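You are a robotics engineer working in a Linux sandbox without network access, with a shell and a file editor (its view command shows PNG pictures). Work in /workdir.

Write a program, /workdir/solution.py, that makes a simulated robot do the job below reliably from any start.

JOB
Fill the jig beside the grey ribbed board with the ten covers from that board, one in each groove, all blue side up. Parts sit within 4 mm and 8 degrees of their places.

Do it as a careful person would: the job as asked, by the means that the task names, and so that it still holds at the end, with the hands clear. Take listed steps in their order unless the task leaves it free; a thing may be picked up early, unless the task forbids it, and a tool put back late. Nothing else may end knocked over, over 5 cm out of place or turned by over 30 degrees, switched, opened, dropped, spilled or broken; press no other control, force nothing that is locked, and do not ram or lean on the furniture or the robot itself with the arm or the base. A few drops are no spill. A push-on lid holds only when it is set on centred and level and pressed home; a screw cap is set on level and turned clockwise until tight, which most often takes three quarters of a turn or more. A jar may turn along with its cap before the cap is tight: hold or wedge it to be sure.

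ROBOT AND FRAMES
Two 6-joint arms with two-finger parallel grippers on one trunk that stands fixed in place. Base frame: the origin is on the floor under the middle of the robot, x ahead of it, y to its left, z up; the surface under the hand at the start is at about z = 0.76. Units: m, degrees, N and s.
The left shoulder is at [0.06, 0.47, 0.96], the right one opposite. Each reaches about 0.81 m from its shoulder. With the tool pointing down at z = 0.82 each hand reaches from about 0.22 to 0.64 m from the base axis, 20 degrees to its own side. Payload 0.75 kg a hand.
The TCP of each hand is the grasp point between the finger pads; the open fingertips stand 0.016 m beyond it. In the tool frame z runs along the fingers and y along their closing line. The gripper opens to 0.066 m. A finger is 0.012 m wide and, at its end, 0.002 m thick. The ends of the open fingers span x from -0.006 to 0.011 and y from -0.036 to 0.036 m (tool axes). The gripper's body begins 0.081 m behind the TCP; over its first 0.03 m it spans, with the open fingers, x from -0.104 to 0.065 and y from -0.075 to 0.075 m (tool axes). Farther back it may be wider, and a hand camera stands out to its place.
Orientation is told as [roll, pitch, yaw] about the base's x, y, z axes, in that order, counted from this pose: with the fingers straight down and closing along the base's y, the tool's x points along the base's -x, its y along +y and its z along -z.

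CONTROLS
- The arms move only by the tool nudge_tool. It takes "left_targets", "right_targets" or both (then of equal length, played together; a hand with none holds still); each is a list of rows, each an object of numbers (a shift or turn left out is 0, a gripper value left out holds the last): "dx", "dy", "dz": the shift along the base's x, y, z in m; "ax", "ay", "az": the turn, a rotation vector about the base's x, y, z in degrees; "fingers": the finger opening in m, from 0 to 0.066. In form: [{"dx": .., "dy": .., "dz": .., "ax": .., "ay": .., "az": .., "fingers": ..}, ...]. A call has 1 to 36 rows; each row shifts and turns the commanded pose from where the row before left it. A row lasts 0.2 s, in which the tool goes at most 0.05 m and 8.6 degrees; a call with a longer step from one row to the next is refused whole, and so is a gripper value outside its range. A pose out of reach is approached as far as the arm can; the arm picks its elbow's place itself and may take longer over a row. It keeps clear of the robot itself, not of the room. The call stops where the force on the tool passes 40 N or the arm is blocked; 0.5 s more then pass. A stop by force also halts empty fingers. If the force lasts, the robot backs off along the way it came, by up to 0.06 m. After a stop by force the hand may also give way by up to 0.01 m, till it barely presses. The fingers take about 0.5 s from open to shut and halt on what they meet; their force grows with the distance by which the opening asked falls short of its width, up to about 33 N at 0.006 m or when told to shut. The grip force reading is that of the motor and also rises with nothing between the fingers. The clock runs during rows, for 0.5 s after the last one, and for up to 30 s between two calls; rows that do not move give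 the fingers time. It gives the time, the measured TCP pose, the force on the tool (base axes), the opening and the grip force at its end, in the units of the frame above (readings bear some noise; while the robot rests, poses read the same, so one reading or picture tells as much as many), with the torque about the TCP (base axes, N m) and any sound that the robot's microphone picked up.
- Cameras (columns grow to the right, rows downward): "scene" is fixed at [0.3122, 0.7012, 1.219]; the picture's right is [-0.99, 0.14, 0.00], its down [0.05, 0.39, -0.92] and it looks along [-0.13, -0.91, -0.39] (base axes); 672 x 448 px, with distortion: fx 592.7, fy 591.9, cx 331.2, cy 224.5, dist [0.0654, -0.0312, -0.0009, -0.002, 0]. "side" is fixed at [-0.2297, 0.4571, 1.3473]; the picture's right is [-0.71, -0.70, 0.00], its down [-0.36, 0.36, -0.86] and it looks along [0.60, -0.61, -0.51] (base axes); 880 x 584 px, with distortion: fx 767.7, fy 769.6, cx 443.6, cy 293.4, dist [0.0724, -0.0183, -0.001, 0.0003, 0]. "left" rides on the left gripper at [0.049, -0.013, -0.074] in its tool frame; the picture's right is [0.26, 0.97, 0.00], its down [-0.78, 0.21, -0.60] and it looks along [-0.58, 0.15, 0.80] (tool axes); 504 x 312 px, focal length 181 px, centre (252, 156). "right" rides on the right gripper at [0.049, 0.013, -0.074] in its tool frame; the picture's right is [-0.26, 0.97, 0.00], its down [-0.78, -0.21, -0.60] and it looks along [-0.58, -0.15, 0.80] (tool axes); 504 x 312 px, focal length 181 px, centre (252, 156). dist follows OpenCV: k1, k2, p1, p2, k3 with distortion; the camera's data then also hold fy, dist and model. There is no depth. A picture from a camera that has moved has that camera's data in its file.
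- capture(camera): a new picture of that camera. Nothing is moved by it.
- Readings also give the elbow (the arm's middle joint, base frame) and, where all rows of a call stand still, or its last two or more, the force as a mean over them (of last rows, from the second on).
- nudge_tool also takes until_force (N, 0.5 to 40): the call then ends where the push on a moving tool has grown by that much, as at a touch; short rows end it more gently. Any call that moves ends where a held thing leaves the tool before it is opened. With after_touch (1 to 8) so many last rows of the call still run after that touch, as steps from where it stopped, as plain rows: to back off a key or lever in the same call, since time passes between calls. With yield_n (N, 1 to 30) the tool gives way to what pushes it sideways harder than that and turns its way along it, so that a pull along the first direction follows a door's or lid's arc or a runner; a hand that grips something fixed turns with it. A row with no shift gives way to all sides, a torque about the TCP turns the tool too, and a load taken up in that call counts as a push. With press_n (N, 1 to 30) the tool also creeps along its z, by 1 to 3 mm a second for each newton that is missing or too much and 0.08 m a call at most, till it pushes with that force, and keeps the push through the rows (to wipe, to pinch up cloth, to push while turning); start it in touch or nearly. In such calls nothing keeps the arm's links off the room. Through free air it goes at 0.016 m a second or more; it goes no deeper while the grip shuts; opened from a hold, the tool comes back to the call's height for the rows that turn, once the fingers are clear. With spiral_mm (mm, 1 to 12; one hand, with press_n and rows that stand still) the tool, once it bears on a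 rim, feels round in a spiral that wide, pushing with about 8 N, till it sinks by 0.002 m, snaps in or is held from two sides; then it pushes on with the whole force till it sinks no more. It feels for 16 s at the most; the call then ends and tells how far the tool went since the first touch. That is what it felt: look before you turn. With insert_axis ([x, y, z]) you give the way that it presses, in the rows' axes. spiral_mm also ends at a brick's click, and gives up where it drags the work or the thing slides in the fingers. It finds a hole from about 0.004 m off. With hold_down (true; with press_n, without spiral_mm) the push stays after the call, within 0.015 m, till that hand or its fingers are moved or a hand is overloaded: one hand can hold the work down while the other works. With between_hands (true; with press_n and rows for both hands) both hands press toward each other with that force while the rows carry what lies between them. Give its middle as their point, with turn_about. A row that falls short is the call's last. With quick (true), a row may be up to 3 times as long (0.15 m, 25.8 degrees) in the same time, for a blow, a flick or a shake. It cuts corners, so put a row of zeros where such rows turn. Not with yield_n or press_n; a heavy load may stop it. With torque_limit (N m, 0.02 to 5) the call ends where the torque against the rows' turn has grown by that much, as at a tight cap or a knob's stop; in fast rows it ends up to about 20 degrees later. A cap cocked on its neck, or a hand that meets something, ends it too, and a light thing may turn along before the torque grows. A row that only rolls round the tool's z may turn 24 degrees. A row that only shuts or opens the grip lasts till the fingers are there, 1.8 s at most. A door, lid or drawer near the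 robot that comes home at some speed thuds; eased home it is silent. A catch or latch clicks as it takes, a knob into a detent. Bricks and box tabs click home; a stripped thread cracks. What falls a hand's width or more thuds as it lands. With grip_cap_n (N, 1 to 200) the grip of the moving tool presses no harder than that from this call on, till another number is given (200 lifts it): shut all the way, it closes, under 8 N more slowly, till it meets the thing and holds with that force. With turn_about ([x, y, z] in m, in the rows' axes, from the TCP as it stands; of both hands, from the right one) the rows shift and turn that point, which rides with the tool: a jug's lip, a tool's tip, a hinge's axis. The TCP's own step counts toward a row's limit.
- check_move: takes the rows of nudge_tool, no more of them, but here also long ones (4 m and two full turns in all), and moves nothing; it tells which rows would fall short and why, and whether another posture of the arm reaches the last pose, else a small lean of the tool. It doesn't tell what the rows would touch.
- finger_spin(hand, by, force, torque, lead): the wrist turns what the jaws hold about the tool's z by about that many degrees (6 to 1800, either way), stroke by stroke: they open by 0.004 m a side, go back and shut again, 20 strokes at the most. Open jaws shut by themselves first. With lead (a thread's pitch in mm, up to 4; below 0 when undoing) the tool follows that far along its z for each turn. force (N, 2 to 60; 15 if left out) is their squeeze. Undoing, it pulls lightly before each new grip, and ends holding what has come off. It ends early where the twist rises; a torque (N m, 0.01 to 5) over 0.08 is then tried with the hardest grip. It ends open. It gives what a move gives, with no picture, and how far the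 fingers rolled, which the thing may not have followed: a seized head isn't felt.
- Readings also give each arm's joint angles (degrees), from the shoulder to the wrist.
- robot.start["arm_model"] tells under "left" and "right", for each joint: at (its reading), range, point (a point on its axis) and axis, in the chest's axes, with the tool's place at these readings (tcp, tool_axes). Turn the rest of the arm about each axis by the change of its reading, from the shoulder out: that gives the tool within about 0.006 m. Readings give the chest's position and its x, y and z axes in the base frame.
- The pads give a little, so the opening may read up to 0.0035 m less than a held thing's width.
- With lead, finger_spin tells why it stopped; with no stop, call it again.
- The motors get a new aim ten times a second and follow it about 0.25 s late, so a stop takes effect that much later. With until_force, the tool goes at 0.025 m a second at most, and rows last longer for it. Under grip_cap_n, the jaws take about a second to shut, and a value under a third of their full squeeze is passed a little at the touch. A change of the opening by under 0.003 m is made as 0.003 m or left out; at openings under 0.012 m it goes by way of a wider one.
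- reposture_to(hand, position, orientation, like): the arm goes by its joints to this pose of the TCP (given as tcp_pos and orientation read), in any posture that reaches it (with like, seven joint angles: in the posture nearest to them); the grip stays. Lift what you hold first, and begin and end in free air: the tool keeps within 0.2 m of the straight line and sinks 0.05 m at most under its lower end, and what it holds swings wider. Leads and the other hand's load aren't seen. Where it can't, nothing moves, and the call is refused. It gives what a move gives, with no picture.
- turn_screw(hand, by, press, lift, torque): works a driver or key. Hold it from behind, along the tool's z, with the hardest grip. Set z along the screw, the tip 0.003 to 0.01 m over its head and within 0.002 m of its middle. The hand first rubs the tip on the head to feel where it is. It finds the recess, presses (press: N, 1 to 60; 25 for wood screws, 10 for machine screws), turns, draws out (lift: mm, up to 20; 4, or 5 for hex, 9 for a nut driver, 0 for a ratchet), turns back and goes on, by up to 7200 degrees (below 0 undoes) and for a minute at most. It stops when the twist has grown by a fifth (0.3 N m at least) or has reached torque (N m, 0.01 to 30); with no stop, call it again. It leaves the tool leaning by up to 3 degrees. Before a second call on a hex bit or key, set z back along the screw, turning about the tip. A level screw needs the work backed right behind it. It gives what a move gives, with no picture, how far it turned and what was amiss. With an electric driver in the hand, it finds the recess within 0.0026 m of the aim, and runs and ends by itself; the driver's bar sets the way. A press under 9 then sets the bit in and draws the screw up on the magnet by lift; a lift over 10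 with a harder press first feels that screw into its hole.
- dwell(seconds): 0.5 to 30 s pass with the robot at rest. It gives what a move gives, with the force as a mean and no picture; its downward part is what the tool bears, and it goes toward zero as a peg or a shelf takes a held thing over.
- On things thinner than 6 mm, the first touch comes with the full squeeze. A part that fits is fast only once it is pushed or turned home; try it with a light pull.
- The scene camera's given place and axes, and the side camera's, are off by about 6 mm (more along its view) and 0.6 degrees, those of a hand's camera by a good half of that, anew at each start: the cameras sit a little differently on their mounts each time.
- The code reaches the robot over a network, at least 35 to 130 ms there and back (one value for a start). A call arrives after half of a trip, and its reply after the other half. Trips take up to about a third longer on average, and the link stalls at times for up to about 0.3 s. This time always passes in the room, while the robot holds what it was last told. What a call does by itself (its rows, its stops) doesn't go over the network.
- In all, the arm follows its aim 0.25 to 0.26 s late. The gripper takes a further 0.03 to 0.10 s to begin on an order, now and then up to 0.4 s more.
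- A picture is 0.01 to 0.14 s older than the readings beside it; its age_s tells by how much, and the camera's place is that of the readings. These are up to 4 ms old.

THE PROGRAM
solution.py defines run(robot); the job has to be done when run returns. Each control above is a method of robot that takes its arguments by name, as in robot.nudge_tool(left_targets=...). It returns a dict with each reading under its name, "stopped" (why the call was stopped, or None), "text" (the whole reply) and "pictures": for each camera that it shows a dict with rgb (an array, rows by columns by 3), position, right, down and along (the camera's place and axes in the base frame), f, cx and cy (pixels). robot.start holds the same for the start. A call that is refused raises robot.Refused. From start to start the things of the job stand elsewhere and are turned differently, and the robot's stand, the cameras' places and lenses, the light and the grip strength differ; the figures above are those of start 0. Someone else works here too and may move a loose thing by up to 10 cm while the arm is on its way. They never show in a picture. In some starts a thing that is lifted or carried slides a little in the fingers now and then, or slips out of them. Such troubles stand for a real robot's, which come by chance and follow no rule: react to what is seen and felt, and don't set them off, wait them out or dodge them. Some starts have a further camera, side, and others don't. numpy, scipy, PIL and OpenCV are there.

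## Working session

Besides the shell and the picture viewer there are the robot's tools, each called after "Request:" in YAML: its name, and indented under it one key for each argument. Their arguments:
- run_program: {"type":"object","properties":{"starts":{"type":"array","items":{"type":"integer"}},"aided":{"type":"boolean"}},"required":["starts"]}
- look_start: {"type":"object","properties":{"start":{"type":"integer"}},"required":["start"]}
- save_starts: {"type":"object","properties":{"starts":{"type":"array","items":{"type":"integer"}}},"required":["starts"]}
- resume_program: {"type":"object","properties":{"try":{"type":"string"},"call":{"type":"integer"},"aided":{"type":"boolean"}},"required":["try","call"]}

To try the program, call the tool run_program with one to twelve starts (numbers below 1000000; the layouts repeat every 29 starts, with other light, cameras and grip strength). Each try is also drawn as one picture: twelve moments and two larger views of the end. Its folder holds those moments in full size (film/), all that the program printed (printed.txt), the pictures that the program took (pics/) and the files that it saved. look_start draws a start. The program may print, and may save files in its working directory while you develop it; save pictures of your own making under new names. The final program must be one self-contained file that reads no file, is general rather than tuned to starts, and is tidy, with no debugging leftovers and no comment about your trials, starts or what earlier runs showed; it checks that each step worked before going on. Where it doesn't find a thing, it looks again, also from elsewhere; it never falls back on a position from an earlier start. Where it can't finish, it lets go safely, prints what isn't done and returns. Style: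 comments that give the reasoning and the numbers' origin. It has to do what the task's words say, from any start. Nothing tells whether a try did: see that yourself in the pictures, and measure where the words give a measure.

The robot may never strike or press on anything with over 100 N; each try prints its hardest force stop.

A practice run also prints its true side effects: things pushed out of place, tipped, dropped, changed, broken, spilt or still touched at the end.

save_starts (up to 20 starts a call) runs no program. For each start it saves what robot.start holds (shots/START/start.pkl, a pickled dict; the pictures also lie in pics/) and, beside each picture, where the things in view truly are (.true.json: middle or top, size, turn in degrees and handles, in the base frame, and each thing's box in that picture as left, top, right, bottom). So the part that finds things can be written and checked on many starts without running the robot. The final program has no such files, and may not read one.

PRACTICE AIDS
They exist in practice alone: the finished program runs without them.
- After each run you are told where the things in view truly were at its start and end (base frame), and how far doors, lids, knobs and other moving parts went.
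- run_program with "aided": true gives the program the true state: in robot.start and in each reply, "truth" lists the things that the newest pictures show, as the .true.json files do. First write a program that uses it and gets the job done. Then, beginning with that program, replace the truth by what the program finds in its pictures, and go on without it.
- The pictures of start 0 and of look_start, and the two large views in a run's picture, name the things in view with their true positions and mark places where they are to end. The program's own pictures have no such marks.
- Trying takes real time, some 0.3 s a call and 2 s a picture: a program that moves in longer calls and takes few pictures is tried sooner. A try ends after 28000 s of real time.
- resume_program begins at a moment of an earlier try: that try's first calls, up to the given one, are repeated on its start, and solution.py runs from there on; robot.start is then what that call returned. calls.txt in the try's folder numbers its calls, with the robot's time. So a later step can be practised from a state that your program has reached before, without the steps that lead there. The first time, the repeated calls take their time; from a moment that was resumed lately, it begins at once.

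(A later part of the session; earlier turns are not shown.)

```bash
cd /workdir && head -c 29000 src/50_job.py
```

```text
# ---------------------------------------------------------------------------
# The job
# ---------------------------------------------------------------------------

HOVER = 25 * MM          # the last look before a grip or a release is taken from this far
PICK_WIDTH = 24 * MM     # 5 mm to spare on each side, and the neighbours are 26 mm away
RELEASE_WIDTH = 15.5 * MM
HANDOVER_WIDTH = 45 * MM
GRIP_OFFSET = 9 * MM     # off the middle: clear of the ribs, and with room for the other hand
HAND_GAP = 19 * MM       # between two hands on one cover; their fingertips are 10 mm wide
LEANS = np.arange(-30, 31, 5) * DEG   # about the closing line; 15 degrees give 55 mm more reach
DETOUR = 25              # what putting a cover down and taking it up again counts, like degrees of lean
HALF_TURN = spin(z=np.pi)
BENCH = [np.array([x, y]) for x in (0.3, 0.45) for y in np.arange(-0.3, 0.31, 0.15)]   # places to search
MAT_SPOTS = [pose((x, y, TABLE), (0, 0, np.pi / 2))
             for x in np.arange(0.28, 0.44, 0.03) for y in np.arange(-0.09, 0.1, 0.03)]


class Cover:
    """A cover whose frame lies in its rim, with z toward the side that the hand sees."""

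    def __init__(self, T, blue):
        self.pose, self.blue = T, blue
        self.gripped_at = T     # for one in the fingers: where it was before it may have slid
        self.deep = False       # so far between the fingers that it would fall too far into its groove

    def corners(self):
        depth = -COVER_THICK if self.blue else COVER_THICK
        return apply(self.pose, [[x, y, z] for x in (-33 * MM, 33 * MM) for y in (-7 * MM, 7 * MM) for z in (0, depth)])


def grasp(blue, lean, offset=GRIP_OFFSET):
    """The tip's pose in a cover's frame. The pads have to span the 2.3 mm of straight wall at the rim,
    but in the jig each millimetre beyond that adds to the cover's fall."""
    depth = 2.7 * MM - 2.5 * MM * abs(np.sin(lean)) if blue else 1.2 * MM
    return shift(offset, 0, -depth) @ FINGERS_DOWN @ spin(y=lean)


def grasps(blue):
    return np.array([grasp(blue, lean) for lean in LEANS])


def both_ways(poses):
    """Each pose, and next to it the same turned by half a turn."""
    return np.array([T @ turn for T in poses for turn in (np.eye(4), HALF_TURN)]).reshape(-1, 4, 4)


def within(T, half, points):
    return (np.abs(apply(inv(T), points)[..., :2]) < half).all(-1)


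def distance(T, point):
    return np.linalg.norm(T[:2, 3] - point[:2])


def fingertips(tip, width):
    """Points under the ends of both fingers, on their way from this opening to a cover's width."""
    return apply(tip, [[x, side * y, 0] for x in np.linspace(-4.6 * MM, 5.5 * MM, 5) for side in (1, -1)
                       for y in np.linspace(COVER_HALF[1] + MM, width / 2 + 3 * MM, 4)])


class Job:
    def __init__(self, robot):
        self.left, self.right = self.arms = Arm(robot, "left"), Arm(robot, "right")
        self.board = self.jig = None
        self.loose = []                # covers that lie about; those on the board move with it
        self.filled = np.zeros(len(GROOVES), bool)
        self.parked = set()
        self.taken_spots = []          # resting places that turned out not to be free
        self.misses = []               # (arm, place) of grips that failed

    def other(self, arm):
        return self.right if arm is self.left else self.left

    def park(self, arm):
        if arm not in self.parked:
            arm.pass_through(shift(0.31, 0.38 * arm.outward, 1.0) @ FINGERS_DOWN)
            self.parked.add(arm)

    def use(self, arm):
        """The arms share the middle of the bench, so only one works there at a time."""
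        self.park(self.other(arm))
        self.parked.discard(arm)

    # What lies where

    def on_board(self, T):
        return within(self.board, BOARD_HALF + 10 * MM, T[:3, 3])

    def seat(self, groove):
        return self.jig @ shift(0, GROOVES[groove], SEAT)

    def ground(self, points, without=None):
        """The height of what lies under each point, leaving out a cover at the given pose."""
        height = np.full(points.shape[:-1], TABLE)
        height[within(self.board, BOARD_HALF, points)] = TABLE + 3 * MM
        for x in (-57, -19, 19, 57):
            height[within(self.board @ shift(x * MM), [2.5 * MM, 96 * MM], points)] = BOARD_TOP
        if self.jig is not None:
            height[within(self.jig, JIG_HALF, points)] = JIG_TOP
            for groove in np.flatnonzero(self.filled):
                height[within(self.seat(groove), COVER_HALF + MM, points)] = JIG_TOP + SEAT
        for cover in self.loose:
            if cover is not without:
                under = within(cover.pose, COVER_HALF, points)
                height[under] = np.maximum(height[under], cover.pose[2, 3] + (0 if cover.blue else COVER_THICK))
        return height

    def resting(self, picture, T, blue, without):
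        """The pose of a cover seen at T if it rests on what lies under it: it bridges the
        two supports, one on each side of its middle, that hold the middle highest."""
        T = pose(T[:3, 3], (0, 0, heading(T)))
        s = np.arange(0.5, 28, 1) * MM
        ahead, behind = (self.ground(apply(T, np.outer(s * side, [1, 0, 0])), without) for side in (1, -1))
        slope = (ahead[:, None] - behind) / (s[:, None] + s)
        middle = behind + slope * s - 0.002 * np.abs(slope)
        best = np.unravel_index(middle.argmax(), middle.shape)
        return picture.along_ray(T, middle[best] + blue * COVER_THICK) @ spin(y=-np.arctan(slope[best]))

    def measure(self, picture, T, blue, without=None):
        """The cover at about pose T, or None if no cover's outline is there."""
        for _ in range(2):
            fit = fit_cover(picture, self.resting(picture, T, blue, without), blue,
                            picture.spread(4 * MM, 6 * DEG, 0.5 * MM, 1 * DEG))
            T = fit.pose
        note("    cover", blue, T[:3, 3] / MM, round(heading(T) / DEG), fit.count, round(fit.share, 2))  # DEV
        # A cover fills 40 % of this rectangle; the edge of an orange jig fills far more.
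        alone = blue or picture.shares(T, COVER_HALF + 6 * MM)[3] < 0.58
        return Cover(T, blue) if fit.count >= 18 and fit.share > 0.65 and alone else None

    def gather(self, picture, around, half, wanted):
        """Note the covers in a rectangle that aren't known yet."""
        plane = pose((*around[:2, 3], BOARD_TOP + 2 * MM), (0, 0, heading(around)))
        for blue in (True, False):
            for T in spot_covers(picture, plane, half, blue):
                cover = wanted(T) and self.measure(picture, T, blue)
                if cover and not any(within(known.pose, [25 * MM, 9 * MM], cover.pose[:3, 3]) for known in self.loose):
                    self.loose.append(cover)

    def see_board(self, arm, picture, around, radius):
        known = self.board is not None
        fits = find_boards(picture, pose(around[:3, 3], (0, 0, heading(self.board) if known else 0)), radius, 40 if known else 90)
        if not fits:
            return False
        board = arm.level(picture, max(fits, key=lambda fit: fit.count), BOARD_TOP)
        if known:
            board = like_pose(board, self.board)
            for cover in self.loose:
                if self.on_board(cover.pose):
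                    cover.pose = board @ inv(self.board) @ cover.pose
        self.board = board
        note("  board", board[:3, 3] / MM, round(heading(board) / DEG, 1))  # DEV
        return True

    def see_jig(self, arm, picture, around, radius):
        """Other jigs stand on the bench too: ours is the empty one nearest the board, and is then followed."""
        fits = find_jigs(picture, around, radius)
        if self.jig is None:
            last = self.board
            fits = [fit for fit in fits if picture.shares(fit.pose, JIG_HALF - 8 * MM)[2] < 0.05]
        else:
            last = self.jig
            fits = [fit for fit in fits if distance(fit.pose, last[:2, 3]) < 0.16]
        if not fits:
            return False
        fit = min(fits, key=lambda fit: distance(fit.pose, last[:2, 3]) - 0.2 * MM * fit.count)
        fit = refit_jig(picture, like_pose(fit.pose, last), np.flatnonzero(self.filled))
        self.jig = arm.level(picture, fit, JIG_TOP)
        note("  jig", self.jig[:3, 3] / MM, round(heading(self.jig) / DEG, 1))  # DEV
        return True

    def is_seated(self, picture, groove):
        """Whether a cover lies in a groove, blue side up; the groove leaves it 2 mm of play lengthwise."""
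        seat = self.seat(groove)
        if picture.shares(seat, COVER_HALF - [6 * MM, 2.5 * MM])[2] < 0.7:
            return False
        fit = fit_cover(picture, seat, True, picture.spread(2 * MM, 3 * DEG, 0.3 * MM, 0.5 * DEG))
        off = gap(np.eye(4), inv(seat) @ fit.pose)
        note("    seat", groove, off / np.repeat([MM, DEG], 3), fit.count, round(fit.share, 2))  # DEV
        return fit.count >= 12 and (np.abs(off[[0, 1, 5]]) < [3.7 * MM, 1.6 * MM, 2.5 * DEG]).all()

    def overview(self, point, height, arm=None):
        """A picture from above a point. The fingers hide least just ahead of the camera."""
        arm = arm or (self.left if point[1] > 0 else self.right)
        self.use(arm)
        ahead = np.array([min(point[0], 0.47), point[1]]) - arm.shoulder[:2]
        tips = arm.shoulder[:2] + unit(ahead) * min(np.linalg.norm(ahead) - 0.35 * height, 0.51)
        view = pose((*tips, TABLE + height), (0, 0, np.arctan2(ahead[1], ahead[0]))) @ FINGERS_DOWN
        arm.go(view, None if arm.held else OPEN)
        return arm, self.look(arm)

    def seek(self, see, guess, arm=None):
        """Look for the board or the jig where it should be, then farther and farther from there."""
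        for point in [guess] + sorted(BENCH, key=lambda point: np.linalg.norm(point - guess)):
            viewer, picture = self.overview(point, 0.23, arm)
            if see(viewer, picture, shift(*point), 0.15):
                return viewer, picture
        raise Setback("the board or the jig isn't to be seen")

    def inspect_jig(self):
        """Which grooves are filled, seen from close above; any other cover there counts as loose."""
        for _ in range(3):
            arm = min(self.arms, key=lambda arm: distance(self.jig, arm.shoulder))
            self.use(arm)
            views = both_ways([self.jig]) @ shift(-GRIP_OFFSET, 0, 0.11) @ grasps(True)[:, None]
            effort = arm.effort(views) + np.abs(LEANS[:, None]) / DEG
            arm.go(views[np.unravel_index(effort.argmin(), effort.shape)], OPEN)
            picture = arm.look()
            if self.see_jig(arm, picture, self.jig, 0.04):
                self.filled = np.array([self.is_seated(picture, groove) for groove in range(len(GROOVES))])
                self.loose = [cover for cover in self.loose if not within(self.jig, JIG_HALF, cover.pose[:3, 3])]
                for groove in np.flatnonzero(self.filled):
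                    picture.hide(Cover(self.seat(groove), True).corners())
                self.gather(picture, self.jig, JIG_HALF + 10 * MM, lambda T: True)
                note(" filled", self.filled.astype(int))  # DEV
                return
            self.seek(self.see_jig, self.jig[:2, 3])
        raise Setback("the jig isn't to be seen from close above")

    def take_stock(self, last_place):
        """Find all ten covers: in the jig, on the board, or else on the mat, starting from a place."""
        self.loose = []
        if self.jig is not None:
            self.inspect_jig()
        # The hand's cameras see the bench in front of the robot from about its middle.
        guess = np.array([0.36, 0.08]) if self.board is None else self.board[:2, 3]
        _, picture = self.seek(self.see_board, guess)
        if distance(self.board, guess) > 0.05:
            _, picture = self.seek(self.see_board, self.board[:2, 3])
        self.gather(picture, self.board, BOARD_HALF + 10 * MM, self.on_board)
        if self.jig is None:
            self.seek(self.see_jig, self.board[:2, 3] - [0, 0.18])

        for point in [last_place] + sorted(BENCH, key=lambda point: np.linalg.norm(point - last_place)):
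            if len(self.loose) + self.filled.sum() >= len(GROOVES):
                break
            _, picture = self.overview(point, 0.2)

            # Covers in trays and other jigs aren't ours: a stray one has mat round it.
            def stray(T):
                return not self.on_board(T) and picture.shares(T, COVER_HALF + 12 * MM)[1] > 0.25

            self.gather(picture, shift(*point), np.full(2, 0.13), stray)
        note(" stock", len(self.loose), self.filled.sum())  # DEV

    def look(self, arm):
        """A picture. If the hand holds a cover, its place in the fingers is measured anew, as it may slide."""
        picture = arm.look()
        if arm.held:
            expected = picture.tip @ arm.held.gripped_at
            pivot = inv(arm.held.gripped_at)[:3, 3] * [1, 0, 0]
            # The jaws fix the cover across; it can only slide and swing between them.
            spread = [5 * MM, 0.4 * MM, (2.5 if arm.held.deep else 1.2) * MM, 1 * DEG, 4 * DEG, 0.7 * DEG]
            fits = [fit_cover(picture, expected, arm.held.blue, spread, expected @ shift(x * MM) @ spin(y=a * DEG), pivot)
                    for x, a in ((0, 0), (-5, 0), (5, 0), (0, -10), (0, 10))]
            fit = max(fits, key=lambda fit: fit.count + 2 * (fit is fits[0]))
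            note("   held", gap(np.eye(4), inv(expected) @ fit.pose) / np.repeat([MM, DEG], 3), "tip in cover", inv(inv(picture.tip) @ fit.pose)[:3, 3] / MM, fit.count, round(fit.share, 2), fit.doubt / np.repeat([MM, DEG], 3))  # DEV
            if fit.count >= 15:
                arm.held.pose = inv(picture.tip) @ fit.pose
                slid = gap(expected, fit.pose)
                if np.linalg.norm(slid[:3]) > 2.5 * MM or np.linalg.norm(slid[3:]) > 4 * DEG:
                    arm.held.gripped_at = arm.held.pose
            picture.hide(apply(picture.tip, arm.held.corners()))
        return picture

    # Planning

    def grooves(self):
        """The grooves that are still empty and have nothing lying over them."""
        def free(groove):
            line = apply(self.seat(groove), np.outer(np.linspace(-30, 30, 13) * MM, [1, 0, 0]))
            return not any(within(cover.pose, COVER_HALF + 5 * MM, line).any() for cover in self.loose)

        return [groove for groove in np.flatnonzero(~self.filled) if free(groove)]

    def spots(self):
        """Free resting places for a cover: on the board's ribs, or on the mat."""
        def free(T):
            area = apply(T, [[x * MM, y * MM, 0] for x in range(-42, 43, 7) for y in range(-24, 25, 6)])
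            return self.ground(area).max() <= T[2, 3] + MM and all(distance(T, spot) > 0.02 for spot in self.taken_spots)

        slots = [self.board @ shift(x, y) for x in ROWS for y in SLOTS]
        return [T @ shift(z=COVER_THICK) for T in slots + MAT_SPOTS if free(T)]

    def to_grooves(self, arm, grips):
        """The effort for each free groove, both ways round (rows), and each grip (columns)."""
        return arm.effort(both_ways([self.seat(groove) for groove in self.grooves()])[:, None] @ grips)

    def to_spots(self, arm, grips, spots):
        """The same for resting places, counting in the way from there to the jig with the better arm."""
        places, onward = both_ways(spots)[:, None], np.full(len(spots), 2e3)
        for helper in self.arms:
            rest = self.to_grooves(helper, grasps(True)).min(0, initial=1e3) + np.abs(LEANS) / DEG
            ways = (helper.effort(places @ grasps(True)) + rest).reshape(-1, 2 * len(LEANS))
            onward = np.minimum(onward, ways.min(1))
        # On the ribs the fingertips have more room than on the mat.
        on_mat = places[:, 0, 2, 3] < BOARD_TOP
        return arm.effort(places @ grips) + (DETOUR + np.repeat(onward, 2) + 5 * on_mat)[:, None]

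    def onward(self, arm):
        """For each lean, the effort from a blue cover in this hand to the jig."""
        grips = grasps(True)
        ways = np.vstack([self.to_grooves(arm, grips), self.to_spots(arm, grips, self.spots())])
        return ways.min(0, initial=3e3) + np.abs(LEANS) / DEG

    def choose(self):
        """The easiest cover to deal with next, with the arm, the way round and the lean to take it."""
        onward = {arm: self.onward(arm) for arm in self.arms}
        options = []
        for cover in self.loose:
            # One that lies over the jig is in the way of the others.
            urgency = 500 * within(self.jig, JIG_HALF + 5 * MM, cover.pose[:3, 3])
            for arm in self.arms:
                rest = onward[arm] if cover.blue else np.abs(LEANS) / DEG + 4 * DETOUR + onward[self.other(arm)].min()
                ways = both_ways([cover.pose])
                effort = arm.effort(ways[:, None] @ grasps(cover.blue)) + rest
                way, lean = np.unravel_index(effort.argmin(), effort.shape)
                misses = sum(missed is arm and distance(cover.pose, place) < 0.02 for missed, place in self.misses)
                options.append((effort[way, lean] + 30 * misses - urgency, arm, cover, ways[way], LEANS[lean]))
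        effort, arm, cover, cover.pose, lean = min(options, key=lambda option: option[0])
        if effort == np.inf:
            raise Setback("no loose cover is within reach")
        note("choose", arm.side, cover.blue, cover.pose[:3, 3] / MM, round(heading(cover.pose) / DEG), "lean", round(lean / DEG), "effort", round(effort))  # DEV
        return arm, cover, lean

    # Handling

    def clear_grip(self, cover, lean):
        """A grip and an opening with which the fingertips touch nothing but the cover."""
        options = []
        for width in (PICK_WIDTH, PICK_WIDTH - 5 * MM):
            for slide in np.array([0, -3, 3, -6, 6, -9, -12]) * MM:
                tip = cover.pose @ grasp(cover.blue, lean, GRIP_OFFSET + slide)
                points = fingertips(tip, width)
                rise = max((self.ground(points, cover) + 0.4 * MM - points[:, 2]).max(), 0)
                options.append((rise + 0.03 * (abs(slide) + PICK_WIDTH - width), shift(z=min(rise, 1.5 * MM)) @ tip, width))
        return min(options, key=lambda option: option[0])[1:]

    def pick(self, arm, cover, lean):
        self.use(arm)
        tip, width = self.clear_grip(cover, lean)
        for _ in range(4):
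            arm.go(shift(z=HOVER) @ tip, width)
            picture = arm.look()
            if self.on_board(cover.pose):
                self.see_board(arm, picture, self.board, 0.04)
            near = spot_covers(picture, cover.pose, np.full(2, 20 * MM), cover.blue, 30)
            seen = self.measure(picture, min(near, key=lambda T: distance(T, cover.pose[:2, 3]), default=cover.pose),
                                cover.blue, cover)
            if seen is None:
                raise Setback("a cover isn't where it was")
            cover.pose = seen.pose
            tip, width = self.clear_grip(cover, lean)
            away = gap(shift(z=HOVER) @ tip, arm.tip)
            note("  away", away / np.repeat([MM, DEG], 3))  # DEV
            if np.linalg.norm(away[:3]) < 10 * MM and np.linalg.norm(away[3:]) < 8 * DEG:
                break
        else:
            raise Setback("the hand doesn't get above the cover")
        self.misses.append((arm, cover.pose[:2, 3]))
        for _ in range(3):
            arm.settle(tip, [2 * MM, 1.5 * MM, 0.6 * MM], width)
            arm.set_fingers(0.0)
            # The shoulder may slip while the fingers shut, which leaves them too high on the cover.
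            note("  shut", arm.width, apply(inv(tip), arm.tip[:3, 3]) / MM)  # DEV
            if arm.tip[2, 3] < tip[2, 3] + 1.1 * MM:
                break
            arm.set_fingers(width)
        if not arm.grips_cover():
            raise Setback("the fingers didn't close on a cover")
        self.loose.remove(cover)
        arm.held = centred(inv(arm.tip) @ cover.pose, cover.blue)
        arm.withdraw([0, 0, HOVER])
        self.misses.pop()
        self.look(arm)

    def release_pose(self, arm, place, below):
        """The tip's pose that holds the cover right over a place, the fingertips just above a height."""
        tip = place @ inv(arm.held.pose)
        return shift(z=max(below + 2 * MM - fingertips(tip, RELEASE_WIDTH)[:, 2].min(), 1.5 * MM)) @ tip

    def let_go(self, arm):
        arm.held = None
        arm.set_fingers(RELEASE_WIDTH)
        arm.withdraw([0, 0, HOVER])

    def fill(self, arm, groove, way):
        """Only 2 mm are left between seated covers, too little for a finger. So the cover is let go
        with its belly in the groove's mouth and the fingertips just above its neighbours."""
        def target():
            return self.release_pose(arm, self.seat(groove) @ (HALF_TURN if way else np.eye(4)), JIG_TOP + SEAT)

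        note("fill", arm.side, groove, way)  # DEV
        arm.go(shift(z=HOVER) @ target())
        for attempt in range(9):
            picture = self.look(arm)
            if not self.see_jig(arm, picture, self.jig, 0.04) and not self.see_jig(arm, picture, self.jig, 0.13):
                self.seek(self.see_jig, self.jig[:2, 3], arm)
                return
            tip = target()
            if arm.effort(tip, FULL_REACH) == np.inf:
                return
            miss = gap(np.eye(4), inv(self.seat(groove)) @ arm.tip @ inv(tip) @ self.seat(groove))
            note("  miss", miss / np.repeat([MM, DEG], 3), "fall", round(((tip @ arm.held.pose)[2, 3] - JIG_TOP - SEAT) / MM, 1))  # DEV
            if (np.abs(miss) < np.r_[2.2 * MM, 1.2 * MM, 1.0 * MM, 4 * DEG, 4 * DEG, 1.5 * DEG] * (1 + attempt / 10)).all():
                break
            if np.linalg.norm(miss[:2]) < 12 * MM and np.linalg.norm(miss[3:]) < 8 * DEG:
                arm.settle(tip, [1.7 * MM, 0.9 * MM, 0.7 * MM])
            else:
                arm.go(shift(z=HOVER) @ tip)
        else:
            raise Setback("the cover doesn't come to its groove")
        self.let_go(arm)
        picture = arm.look()
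        if not (self.see_jig(arm, picture, self.jig, 0.04) and self.is_seated(picture, groove)):
            raise Setback("a cover doesn't sit in its groove")
        self.filled[groove] = True

    def put_down(self, arm, place):
        """Leave the cover where the other arm can take it."""
        note("put", arm.side, place[:3, 3] / MM)  # DEV
        arm.go(shift(z=HOVER) @ place @ inv(arm.held.pose))
        picture = self.look(arm)
        if self.on_board(place):
            on_board = inv(self.board) @ place
            if not self.see_board(arm, picture, self.board, 0.04):
                self.seek(self.see_board, self.board[:2, 3], arm)
                return
            place = self.board @ on_board
            if distance(place @ inv(arm.held.pose), arm.tip[:2, 3]) > 15 * MM:
                return
            _, _, blue, orange = picture.shares(place, COVER_HALF + [3 * MM, 12 * MM])
            free = blue + orange < 0.1
        else:
            self.see_board(arm, picture, self.board, 0.04) or self.see_jig(arm, picture, self.jig, 0.04)
            _, mat, blue, _ = picture.shares(place @ shift(z=-COVER_THICK), COVER_HALF + [8 * MM, 14 * MM])
            free = mat + blue > 0.9 and mat > 0.3
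        if not free:
            self.taken_spots.append(place[:2, 3])
            return
        arm.settle(self.release_pose(arm, place, place[2, 3] - COVER_THICK), [2 * MM, 2 * MM, MM])
        self.let_go(arm)
        self.loose.append(Cover(place, True))

    def turn_over(self, giver):
        """The hands meet level and face to face, so the taker gets the cover from its blue side."""
        taker = self.other(giver)
        self.parked.clear()
        note("turn over", giver.side)  # DEV
        # 0.14 m up, the grippers' bodies clear the bench by 0.06 m.
        meeting = shift(0.33, np.clip(self.board[1, 3], -0.02, 0.12), TABLE + 0.14) @ spin(x=-np.pi / 2)
        if giver is self.right:
            meeting = meeting @ spin(y=np.pi)
        giver.go(meeting @ inv(giver.held.pose))
        self.look(giver)
        face = giver.tip @ giver.held.pose @ spin(y=np.pi)
        offset = np.clip(HAND_GAP - inv(giver.held.pose)[0, 3], GRIP_OFFSET, 20 * MM)
        # Seen against the other hand, the cover's distance is only known to 3 mm, so reach well past it.
        grip = grasp(True, 0, offset) @ shift(z=4 * MM)

        taker.go(face @ grip @ shift(z=-0.1), HANDOVER_WIDTH)
        spread = np.array([15 * MM, 15 * MM, 12 * MM, 3 * DEG, 4 * DEG, 6 * DEG])
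        for stand_off in (55 * MM, 20 * MM):
            taker.settle(face @ grip @ shift(z=-stand_off), np.full(3, 5 * MM), back=30 * MM)
            picture = taker.look()
            starts = spot_covers(picture, face, np.full(2, 30 * MM), True, 18) + [face]
            fit = max((fit_cover(picture, face, True, spread, T) for T in starts), key=lambda fit: fit.count)
            note("  face", gap(np.eye(4), inv(face) @ fit.pose) / np.repeat([MM, DEG], 3), fit.count, round(fit.share, 2), fit.doubt / np.repeat([MM, DEG], 3))  # DEV
            if fit.count < 20 or fit.share < 0.6:
                raise Setback("the cover isn't to be seen in the other hand")
            face, spread = fit.pose, np.hypot(fit.doubt, np.repeat([3 * MM, 0.5 * DEG], 3))
        taker.settle(face @ grip, [2 * MM, 1.2 * MM, 1.2 * MM], back=30 * MM)
        held = centred(inv(taker.tip) @ face, True)
        taker.set_fingers(0.0)
        if not taker.grips_cover():
            raise Setback("the second hand didn't close on the cover")
        giver.held, taker.held, held.deep = None, held, True
        giver.set_fingers(HANDOVER_WIDTH)
        giver.withdraw(-0.06 * giver.tip[:3, 2])
        self.use(taker)
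        self.look(taker)

    def deliver(self, arm):
        if not arm.held.blue:
            return self.turn_over(arm)
        grip, spots = inv(arm.held.pose)[None], self.spots()
        direct, detour = self.to_grooves(arm, grip), self.to_spots(arm, grip, spots)
        if not arm.held.deep and direct.min(initial=np.inf) < detour.min(initial=np.inf):
            self.fill(arm, self.grooves()[direct.argmin() // 2], direct.argmin() % 2)
        elif detour.min(initial=np.inf) < np.inf:
            self.put_down(arm, both_ways(spots)[detour.argmin()])
        else:
            raise Setback("there is no place within reach for the cover")

    def back_off(self):
        """After a setback: an empty hand opens and draws back from whatever it is at."""
        for arm in sorted(self.arms, key=lambda arm: arm.held is not None):
            if arm not in self.parked:
                level = arm.tip[2, 2] > -0.5
                if not arm.held:
                    arm.set_fingers(HANDOVER_WIDTH if level else max(arm.width, RELEASE_WIDTH))
                arm.withdraw(-0.05 * arm.tip[:3, 2] if level else [0, 0, HOVER])

    def work(self):
        for arm in self.arms:
            arm.take_over()
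        stock_taken, setbacks, last_place, upset = False, 0, np.array([0.33, 0.0]), False
        for _ in range(200):
            try:
                if upset:
                    self.back_off()
                    upset = False
                holder = next((arm for arm in self.arms if arm.held), None)
                if holder:
                    self.deliver(holder)
                elif self.filled.all():
                    self.inspect_jig()
                    if self.filled.all():
                        break
                elif not stock_taken or not self.loose:
                    self.take_stock(last_place)
                    stock_taken = True
                    if not self.loose and not self.filled.all():
                        raise Setback("a cover isn't to be found")
                else:
                    self.pick(*self.choose())
            except Setback as setback:
                print(f"Setback: {setback}.")
                stock_taken, setbacks = False, setbacks + 1
                last_place = next((arm.tip[:2, 3] for arm in self.arms if arm not in self.parked), last_place)
                if setbacks > 6:
                    break
                upset = True
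        for arm in self.arms:
            self.park(arm)
        print(f"{self.filled.sum()} of {len(GROOVES)} grooves are filled.")


def centred(T, blue):
    """A cover at T in the tip frame, once the jaws have shut on it: midway between them and square to them."""
    return Cover(shift(T[0, 3], 0, T[2, 3]) @ FINGERS_DOWN @ spin(y=np.arctan2(T[2, 0], -T[0, 0])), blue)


def run(robot):
    Job(robot).work()
```

```bash
cd /workdir && python3 build.py && cat build.py && cat tr.py && cat pv.py && cat lg.py && cat dv.py
```

```text
1270 lines
import sys
final = 'final' in sys.argv
parts = ['10_geom', '30_vision', '40_arm', '50_job'] + ([] if final else ['90_dev'])
s = ''.join(open(f'src/{p}.py').read() for p in parts)
for a in sys.argv[1:]:
    if a.endswith('.py'): s += open(a).read()
if final: s = ''.join(l for l in s.splitlines(True) if not l.rstrip().endswith('# DEV'))
compile(s, 'solution.py', 'exec')
open('solution.py', 'w').write(s)
print(len(s.splitlines()), 'lines')
"""tr.py RUN: true cover poses in the jig frame whenever they change (aided runs)"""
from dv import *
R=Run(sys.argv[1]);last={};jig=None
for i,(n,kw,r) in enumerate(R.log):
    for t in r.get('truth') or []:
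        if 'jig number eight' in t['name'] or (jig is None and 'jig' in t['name']): jig=pose(t['centre'],(0,0,t['yaw']*DEG))
    for t in r.get('truth') or []:
        if 'moulded' in t['name'] and jig is not None:
            x,y,z=apply(inv(jig),t['centre'])/MM
            if abs(x)<40 and abs(y)<90 and z<10.5:
                g=int(np.abs(GROOVES/MM-y).argmin());v=(round(float(x),1),round(float(y-GROOVES[g]/MM),1),round(float(z),1),t['yaw'],t['tilt'])
                if last.get(g)!=v: print(i+1,n,'groove',g,v);last[g]=v
"""pv.py RUN n1 n2 ... : montage of the program's pictures (1-based)."""
import sys,pickle,cv2,numpy as np
from mont import mont
run=sys.argv[1]; st,log=pickle.load(open(f'runs/{run}/log.pkl','rb'))
P=[cv2.imdecode(r['pictures'][kw['camera']]['rgb'],1) for n,kw,r in log if n=='capture']
z=float(sys.argv[2]); ims=[]
for a in sys.argv[3:]:
    im=P[int(a)-1].copy(); cv2.putText(im,a,(3,14),0,.5,(255,255,0),1); ims.append(im)
mont(ims,'v/pv.png',cols=min(len(ims),max(1,int(1600/(504*z)))),z=z)
"""lg.py RUN a b : the calls a..b (1-based count as in notes)"""
import sys,pickle,numpy as np
st,log=pickle.load(open(f'runs/{sys.argv[1]}/log.pkl','rb'))
for i in range(int(sys.argv[2]),int(sys.argv[3])+1):
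    n,kw,r=log[i-1]
    if n=='capture': print(i,'capture',kw['camera']); continue
    side='left' if 'left_targets' in kw or kw.get('hand')=='left' else 'right'
    rows=kw.get(side+'_targets',[])
    print(i,n,side,len(rows),'f',rows[0].get('fingers') if rows else None,'t',r.get('t'),r.get(side+'_tcp_pos'),r.get(side+'_orientation'),'w',r.get(side+'_width'),r.get(side+'_gripper_force'),'F',r.get(side+'_wrist_force'),r.get('stopped'), r['text'][-150:] if len(sys.argv)>4 else '')
"""offline helpers on top of the current sources"""
import pickle,sys
for _f in ('10_geom','30_vision','40_arm','50_job'): exec(open(f'/workdir/src/{_f}.py').read())
from mont import mont
np.set_printoptions(precision=2,suppress=True,linewidth=200)
QUIET=[True]
def note(*a):
    if not QUIET[0]: print(*a)
def trace(p): pass
class Run:
    def __init__(s,name):
        s.st,s.log=pickle.load(open(f'/workdir/runs/{name}/log.pkl','rb'))
        s.caps=[i for i,(n,kw,r) in enumerate(s.log) if n=='capture']
        s.gain={k:white_balance(s.st['pictures'][k]['rgb']) for k in ('left','right')}
    def width(s,i,side):
        for n,kw,r in s.log[i::-1]:
            if side+'_width' in r: return r[side+'_width']
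        return s.st[side+'_width']
    def pic(s,k):
        i=s.caps[k-1];n,kw,r=s.log[i];side=kw['camera'];c=dict(r['pictures'][side]);c['rgb']=cv2.imdecode(c['rgb'],1);z=r['state']
        p=Picture(c,z['tip'],z['mount'],s.gain[side],s.width(i,side),z['doubt']);p.truth=r.get('truth');p.side=side;p.raw=c['rgb'];return p
def draw(pic,os,z=3,crop=None):
    im=cv2.resize(getattr(pic,'raw',pic.rgb.astype(np.uint8)),None,fx=z,fy=z,interpolation=cv2.INTER_CUBIC)
    for o in os:
        for p in o['u']: cv2.circle(im,tuple(((p+.5)*z).clip(-1e4,1e4).astype(int).tolist()),1,(255,0,255),-1)
        for p,r in zip(o['tgt'],o['r']): cv2.circle(im,tuple(((p+.5)*z).astype(int).tolist()),1,(255,255,0) if abs(r)<.7 else (255,0,0),-1)
    if crop: im=im[crop[1]*z:crop[3]*z,crop[0]*z:crop[2]*z]
    return im
def cls(p):
    c=p.classes;return (c[...,:1]*128+c[...,1:2]*[-128,30,-128]+c[...,2:3]*[-128,-60,127]+c[...,3:]*[127,0,-128]).astype(np.uint8)
U=np.repeat([MM,DEG],3)
```

Request:
run_program:
  starts: [1,2,4,5,6,7]
  aided: true

```text
start 1: the program ran to its end; ended at 694 s after 264 calls; force stops 0; side effects: none; picture: runs/015_start1/film.png
truly, at the start (base frame, m): grooved jig number eight middle [0.404, -0.209, 0.768], turned 165.0 degrees; moulded cover middle [0.329, 0.017, 0.773], turned -84.0 degrees; moulded cover middle [0.332, -0.057, 0.773], turned -83.0 degrees; moulded cover middle [0.368, 0.02, 0.773], turned -90.0 degrees; moulded cover middle [0.371, -0.057, 0.773], turned -86.0 degrees; moulded cover middle [0.407, 0.023, 0.773], turned -86.0 degrees; moulded cover middle [0.41, -0.056, 0.773], turned -82.0 degrees; moulded cover middle [0.446, 0.025, 0.773], turned -88.0 degrees; moulded cover middle [0.449, -0.054, 0.773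], turned -81.0 degrees; moulded cover middle [0.485, 0.024, 0.773], turned -94.0 degrees; moulded cover middle [0.488, -0.053, 0.773], turned -92.0 degrees; ribbed board middle [0.408, -0.016, 0.765], turned -87.0 degrees; press lever middle [0.659, -0.27, 1.078], turned to -0.0 degrees (shut 0.0, open 80.0); hand roller middle [0.56, 0.012, 0.772], turned -90.0 degrees; roller wheel middle [0.56, -0.05, 0.775], turned to 0.4 degrees (shut 0.0, open 360.0); press ram middle [0.67, -0.23, 0.875], slid to 0.0 (shut 0.0, open 0.028)
truly, at the end (base frame, m): grooved jig number eight middle [0.404, -0.209, 0.768], turned 165.0 degrees; moulded cover middle [0.395, -0.245, 0.776], turned 165.0 degrees; moulded cover middle [0.388, -0.274, 0.776], turned 165.0 degrees; moulded cover middle [0.403, -0.217, 0.776], turned 165.0 degrees; moulded cover middle [0.421, -0.145, 0.776], turned -15.0 degrees; moulded cover middle [0.41, -0.188, 0.776], turned 165.0 degrees; moulded cover middle [0.39, -0.259, 0.776], turned 165.0 degrees; moulded cover middle [0.418, -0.16, 0.776], turned -15.0 degrees; moulded cover middle [0.398, -0.23, 0.776], turned 165.0 degrees; moulded cover middle [0.414, -0.174, 0.776], turned 165.0 degrees; moulded cover middle [0.407, -0.202, 0.776], turned 165.0 degrees; press lever middle [0.659, -0.27, 1.078], turned to -0.0 degrees (shut 0.0, open 80.0); press ram middle [0.67, -0.23, 0.875], slid to 0.0 (shut 0.0, open 0.028)
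truly, parts that move: press lever turns from 0 (shut) to 80 (open) degrees: -0 at the start, -0 to -0 on the way, -0 at the end; roller wheel turns from 0 (shut) to 360 (open) degrees: 0.4 at the start, 0.4 to 0.4 on the way, 0.4 at the end; press ram slides from 0 (shut) to 28 (open) mm: 0 at the start, 0 to 0 on the way, 0 at the end; clear key slides from 0 (shut) to 2 (open) mm: -0 at the start, -0 to -0 on the way, -0 at the end; plus-one key slides from 0 (shut) to 2 (open) mm: -0 at the start, -0 to -0 on the way, -0 at the end

start 2: the program ran to its end; ended at 604 s after 255 calls; force stops 0; side effects: none; picture: runs/015_start2/film.png
truly, at the start (base frame, m): grooved jig number eight middle [0.38, -0.122, 0.768], turned 61.0 degrees; moulded cover middle [0.258, 0.105, 0.773], turned -95.0 degrees; moulded cover middle [0.246, 0.031, 0.773], turned -94.0 degrees; moulded cover middle [0.296, 0.099, 0.773], turned -101.0 degrees; moulded cover middle [0.285, 0.024, 0.773], turned -97.0 degrees; moulded cover middle [0.335, 0.095, 0.773], turned -97.0 degrees; moulded cover middle [0.323, 0.017, 0.773], turned -94.0 degrees; moulded cover middle [0.374, 0.089, 0.773], turned -100.0 degrees; moulded cover middle [0.362, 0.011, 0.773], turned -92.0 degrees; moulded cover middle [0.412, 0.081, 0.773], turned -105.0 degrees; moulded cover middle [0.4, 0.005, 0.773], turned -104.0 degrees; ribbed board middle [0.329, 0.056, 0.765], turned -99.0 degrees; hand roller middle [0.51, 0.062, 0.772], turned -90.0 degrees; press lever middle [0.609, -0.22, 1.078], turned to -0.0 degrees (shut 0.0, open 80.0); roller wheel middle [0.51, 0.0, 0.775], turned to 0.4 degrees (shut 0.0, open 360.0); plastic cover middle [0.498, 0.28, 0.776],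 turned -90.0 degrees
truly, at the end (base frame, m): grooved jig number eight middle [0.38, -0.122, 0.768], turned 61.0 degrees; moulded cover middle [0.361, -0.11, 0.776], turned -119.0 degrees; moulded cover middle [0.334, -0.098, 0.776], turned -119.0 degrees; moulded cover middle [0.373, -0.119, 0.776], turned -119.0 degrees; moulded cover middle [0.412, -0.14, 0.776], turned 61.0 degrees; moulded cover middle [0.425, -0.147, 0.776], turned -118.0 degrees; moulded cover middle [0.32, -0.089, 0.777], turned 61.0 degrees; moulded cover middle [0.399, -0.132, 0.776], turned 61.0 degrees; moulded cover middle [0.438, -0.154, 0.776], turned -119.0 degrees; moulded cover middle [0.387, -0.125, 0.776], turned -119.0 degrees; moulded cover middle [0.348, -0.104, 0.776], turned 62.0 degrees; plastic cover middle [0.498, 0.28, 0.776], turned -90.0 degrees; press lever middle [0.609, -0.22, 1.078], turned to -0.0 degrees (shut 0.0, open 80.0); plastic cover middle [0.513, 0.281, 0.776], turned -90.0 degrees; plastic cover middle [0.528, 0.28, 0.776], turned -90.0 degrees; plastic cover middle [0.543, 0.28, 0.776], turned -90.0 degrees
truly, parts that move: press lever turns from 0 (shut) to 80 (open) degrees: -0 at the start, -0 to -0 on the way, -0 at the end; roller wheel turns from 0 (shut) to 360 (open) degrees: 0.4 at the start, 0.4 to 0.4 on the way, 0.4 at the end; clear key slides from 0 (shut) to 2 (open) mm: -0 at the start, -0 to -0 on the way, -0 at the end; plus-one key slides from 0 (shut) to 2 (open) mm: -0 at the start, -0 to -0 on the way, -0 at the end; press ram slides from 0 (shut) to 28 (open) mm: 0 at the start, 0 to 0 on the way, 0 at the end

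start 4: the program ran to its end; ended at 767 s after 281 calls; force stops 0; side effects: none; picture: runs/015_start4/film.png
truly, at the start (base frame, m): grooved jig number eight middle [0.37, -0.08, 0.768], turned -90.0 degrees; moulded cover middle [0.283, 0.103, 0.773], turned -91.0 degrees; moulded cover middle [0.277, 0.028, 0.773], turned -90.0 degrees; moulded cover middle [0.322, 0.1, 0.773], turned -97.0 degrees; moulded cover middle [0.316, 0.024, 0.773], turned -93.0 degrees; moulded cover middle [0.361, 0.099, 0.773], turned -93.0 degrees; moulded cover middle [0.355, 0.019, 0.773], turned -90.0 degrees; moulded cover middle [0.4, 0.096, 0.773], turned -96.0 degrees; moulded cover middle [0.394, 0.017, 0.773], turned -88.0 degrees; moulded cover middle [0.439, 0.09, 0.773], turned -101.0 degrees; moulded cover middle [0.432, 0.013, 0.773], turned -100.0 degrees; press lever middle [0.609, -0.22, 1.078], turned to -0.0 degrees (shut 0.0, open 80.0); ribbed board middle [0.358, 0.059, 0.765], turned -95.0 degrees; roller wheel middle [0.51, 0.0, 0.775], turned to 0.4 degrees (shut 0.0, open 360.0); press ram middle [0.62, -0.18, 0.875], slid to 0.0 (shut 0.0, open 0.028); hand roller middle [0.51, 0.063, 0.772], turned -90.0 degrees
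truly, at the end (base frame, m): grooved jig number eight middle [0.37, -0.081, 0.768], turned -90.0 degrees; moulded cover middle [0.333, -0.08, 0.776], turned -90.0 degrees; moulded cover middle [0.361, -0.024, 0.762], turned 176.0 degrees; moulded cover middle [0.348, -0.079, 0.776], turned -90.0 degrees; moulded cover middle [0.316, 0.021, 0.773], turned -94.0 degrees; moulded cover middle [0.486, 0.07, 0.762], turned -101.0 degrees; moulded cover middle [0.302, -0.07, 0.778], turned -129.0 degrees; moulded cover middle [0.4, 0.095, 0.773], turned -96.0 degrees; moulded cover middle [0.319, 0.086, 0.774], turned -85.0 degrees; moulded cover middle [0.457, 0.088, 0.769], turned -57.0 degrees; moulded cover middle [0.432, 0.013, 0.773], turned -100.0 degrees; plastic cover middle [0.499, 0.444, 0.776], turned -94.0 degrees; plastic cover middle [0.498, 0.28, 0.776], turned -90.0 degrees; plastic cover middle [0.513, 0.442, 0.776], turned -94.0 degrees; plastic cover middle [0.513, 0.281, 0.776], turned -90.0 degrees; plastic cover middle [0.528, 0.441, 0.776], turned -94.0 degrees
truly, parts that move: press lever turns from 0 (shut) to 80 (open) degrees: -0 at the start, -0 to -0 on the way, -0 at the end; roller wheel turns from 0 (shut) to 360 (open) degrees: 0.4 at the start, 0.4 to 0.4 on the way, 0.4 at the end; press ram slides from 0 (shut) to 28 (open) mm: 0 at the start, 0 to 0 on the way, 0 at the end; clear key slides from 0 (shut) to 2 (open) mm: -0 at the start, -0 to -0 on the way, -0 at the end; plus-one key slides from 0 (shut) to 2 (open) mm: -0 at the start, -0 to -0 on the way, -0 at the end

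start 5: the program ran to its end; ended at 841 s after 352 calls; force stops 0; side effects: none; picture: runs/015_start5/film.png
truly, at the start (base frame, m): grooved jig number eight middle [0.35, -0.16, 0.768], turned 110.0 degrees; moulded cover middle [0.282, 0.142, 0.773], turned -92.0 degrees; moulded cover middle [0.275, 0.068, 0.773], turned -91.0 degrees; moulded cover middle [0.321, 0.139, 0.773], turned -97.0 degrees; moulded cover middle [0.314, 0.062, 0.773], turned -94.0 degrees; moulded cover middle [0.36, 0.137, 0.773], turned -94.0 degrees; moulded cover middle [0.352, 0.058, 0.773], turned -90.0 degrees; moulded cover middle [0.398, 0.134, 0.773], turned -96.0 degrees; moulded cover middle [0.391, 0.055, 0.773], turned -89.0 degrees; moulded cover middle [0.437, 0.128, 0.773], turned -101.0 degrees; moulded cover middle [0.43, 0.051, 0.773], turned -100.0 degrees; ribbed board middle [0.356, 0.098, 0.765], turned -95.0 degrees; hand roller middle [0.51, 0.062, 0.772], turned -90.0 degrees; press lever middle [0.609, -0.22, 1.078], turned to -0.0 degrees (shut 0.0, open 80.0); plastic cover middle [0.498, 0.28, 0.776], turned -90.0 degrees; roller wheel middle [0.51, 0.0, 0.775], turned to 0.4 degrees (shut 0.0, open 360.0)
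truly, at the end (base frame, m): grooved jig number eight middle [0.35, -0.16, 0.768], turned 110.0 degrees; moulded cover middle [0.33, -0.168, 0.776], turned -69.0 degrees; moulded cover middle [0.287, -0.181, 0.776], turned -71.0 degrees; moulded cover middle [0.342, -0.162, 0.776], turned -69.0 degrees; moulded cover middle [0.399, -0.143, 0.776], turned -69.0 degrees; moulded cover middle [0.357, -0.16, 0.776], turned -69.0 degrees; moulded cover middle [0.302, -0.179, 0.776], turned -70.0 degrees; moulded cover middle [0.413, -0.137, 0.776], turned -70.0 degrees; moulded cover middle [0.315, -0.174, 0.776], turned -70.0 degrees; moulded cover middle [0.371, -0.153, 0.776], turned -70.0 degrees; moulded cover middle [0.385, -0.147, 0.776], turned -70.0 degrees; press lever middle [0.609, -0.22, 1.078], turned to -0.0 degrees (shut 0.0, open 80.0); grooved jig number 7 middle [0.565, 0.44, 0.768], turned -94.0 degrees; grooved jig number 6 middle [0.565, 0.28, 0.768], turned -90.0 degrees; ribbed board middle [0.354, 0.093, 0.765], turned -96.0 degrees; press ram middle [0.62, -0.18, 0.875], slid to 0.0 (shut 0.0, open 0.028)
truly, parts that move: press lever turns from 0 (shut) to 80 (open) degrees: -0 at the start, -0 to -0 on the way, -0 at the end; roller wheel turns from 0 (shut) to 360 (open) degrees: 0.4 at the start, 0.4 to 0.4 on the way, 0.4 at the end; press ram slides from 0 (shut) to 28 (open) mm: 0 at the start, 0 to 0 on the way, 0 at the end; clear key slides from 0 (shut) to 2 (open) mm: -0 at the start, -0 to -0 on the way, -0 at the end; plus-one key slides from 0 (shut) to 2 (open) mm: -0 at the start, -0 to -0 on the way, -0 at the end

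start 6: the program ran to its end; ended at 747 s after 313 calls; force stops 0; side effects: none; picture: runs/015_start6/film.png
truly, at the start (base frame, m): grooved jig number eight middle [0.315, -0.113, 0.768], turned -51.0 degrees; moulded cover middle [0.293, 0.115, 0.773], turned -86.0 degrees; moulded cover middle [0.293, 0.041, 0.773], turned -85.0 degrees; moulded cover middle [0.332, 0.116, 0.773], turned -91.0 degrees; moulded cover middle [0.332, 0.04, 0.773], turned -88.0 degrees; moulded cover middle [0.37, 0.119, 0.773], turned -88.0 degrees; moulded cover middle [0.372, 0.039, 0.773], turned -84.0 degrees; moulded cover middle [0.409, 0.119, 0.773], turned -90.0 degrees; moulded cover middle [0.41, 0.04, 0.773], turned -83.0 degrees; moulded cover middle [0.449, 0.117, 0.773], turned -95.0 degrees; moulded cover middle [0.45, 0.04, 0.773], turned -94.0 degrees; ribbed board middle [0.371, 0.079, 0.765], turned -89.0 degrees; press lever middle [0.609, -0.22, 1.078], turned to -0.0 degrees (shut 0.0, open 80.0); hand roller middle [0.51, 0.063, 0.772], turned -90.0 degrees; roller wheel middle [0.51, 0.0, 0.775], turned to 0.4 degrees (shut 0.0, open 360.0); plastic cover middle [0.498, 0.28, 0.776], turned -90.0 degrees
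truly, at the end (base frame, m): grooved jig number eight middle [0.315, -0.113, 0.768], turned -51.0 degrees; moulded cover middle [0.368, -0.072, 0.776], turned -51.0 degrees; moulded cover middle [0.263, -0.155, 0.776], turned -52.0 degrees; moulded cover middle [0.358, -0.079, 0.777], turned -51.0 degrees; moulded cover middle [0.333, -0.1, 0.776], turned -52.0 degrees; moulded cover middle [0.342, -0.088, 0.776], turned -51.0 degrees; moulded cover middle [0.275, -0.145, 0.776], turned -51.0 degrees; moulded cover middle [0.321, -0.109, 0.776], turned -51.0 degrees; moulded cover middle [0.287, -0.138, 0.776], turned -51.0 degrees; moulded cover middle [0.298, -0.127, 0.776], turned -51.0 degrees; moulded cover middle [0.31, -0.118, 0.776], turned -52.0 degrees; plastic cover middle [0.499, 0.444, 0.776], turned -94.0 degrees; plastic cover middle [0.513, 0.442, 0.776], turned -94.0 degrees; plastic cover middle [0.498, 0.28, 0.776], turned -90.0 degrees; plastic cover middle [0.528, 0.441, 0.776], turned -94.0 degrees; press lever middle [0.609, -0.22, 1.078], turned to -0.0 degrees (shut 0.0, open 80.0)
truly, parts that move: press lever turns from 0 (shut) to 80 (open) degrees: -0 at the start, -0 to -0 on the way, -0 at the end; roller wheel turns from 0 (shut) to 360 (open) degrees: 0.4 at the start, 0.4 to 0.4 on the way, 0.4 at the end; press ram slides from 0 (shut) to 28 (open) mm: 0 at the start, 0 to 0 on the way, 0 at the end; clear key slides from 0 (shut) to 2 (open) mm: -0 at the start, -0 to -0 on the way, -0 at the end; plus-one key slides from 0 (shut) to 2 (open) mm: -0 at the start, -0 to -0 on the way, -0 at the end

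start 7: the program ran to its end; ended at 1162 s after 422 calls; force stops 0; side effects: none; picture: runs/015_start7/film.png
truly, at the start (base frame, m): grooved jig number eight middle [0.352, -0.125, 0.768], turned -14.0 degrees; moulded cover middle [0.267, 0.106, 0.773], turned -89.0 degrees; moulded cover middle [0.264, 0.031, 0.773], turned -88.0 degrees; moulded cover middle [0.306, 0.104, 0.773], turned -95.0 degrees; moulded cover middle [0.303, 0.028, 0.773], turned -91.0 degrees; moulded cover middle [0.345, 0.105, 0.773], turned -91.0 degrees; moulded cover middle [0.342, 0.025, 0.773], turned -87.0 degrees; moulded cover middle [0.384, 0.103, 0.773], turned -93.0 degrees; moulded cover middle [0.381, 0.024, 0.773], turned -86.0 degrees; moulded cover middle [0.423, 0.099, 0.773], turned -99.0 degrees; moulded cover middle [0.42, 0.022, 0.773], turned -97.0 degrees; ribbed board middle [0.344, 0.065, 0.765], turned -92.0 degrees; hand roller middle [0.51, 0.062, 0.772], turned -90.0 degrees; plastic cover middle [0.498, 0.28, 0.776], turned -90.0 degrees; plastic cover middle [0.513, 0.281, 0.776], turned -90.0 degrees; plastic cover middle [0.528, 0.28, 0.776], turned -90.0 degrees
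truly, at the end (base frame, m): grooved jig number eight middle [0.352, -0.125, 0.768], turned -14.0 degrees; moulded cover middle [0.272, 0.031, 0.773], turned 87.0 degrees; moulded cover middle [0.335, -0.189, 0.776], turned 166.0 degrees; moulded cover middle [0.35, -0.132, 0.776], turned 165.0 degrees; moulded cover middle [0.361, -0.089, 0.776], turned 166.0 degrees; moulded cover middle [0.366, -0.074, 0.776], turned -15.0 degrees; moulded cover middle [0.339, -0.175, 0.776], turned 166.0 degrees; moulded cover middle [0.357, -0.103, 0.776], turned 166.0 degrees; moulded cover middle [0.342, -0.16, 0.776], turned 166.0 degrees; moulded cover middle [0.353, -0.117, 0.776], turned -14.0 degrees; moulded cover middle [0.346, -0.146, 0.776], turned 166.0 degrees; plastic cover middle [0.499, 0.444, 0.776], turned -94.0 degrees; plastic cover middle [0.513, 0.442, 0.776], turned -94.0 degrees; plastic cover middle [0.498, 0.28, 0.776], turned -90.0 degrees; press lever middle [0.609, -0.22, 1.078], turned to -0.0 degrees (shut 0.0, open 80.0); plastic cover middle [0.528, 0.441, 0.776], turned -94.0 degrees
truly, parts that move: press lever turns from 0 (shut) to 80 (open) degrees: -0 at the start, -0 to -0 on the way, -0 at the end; roller wheel turns from 0 (shut) to 360 (open) degrees: 0.4 at the start, 0.4 to 0.4 on the way, 0.4 at the end; press ram slides from 0 (shut) to 28 (open) mm: 0 at the start, 0 to 0 on the way, 0 at the end; clear key slides from 0 (shut) to 2 (open) mm: -0 at the start, -0 to -0 on the way, -0 at the end; plus-one key slides from 0 (shut) to 2 (open) mm: -0 at the start, -0 to -0 on the way, -0 at the end
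```

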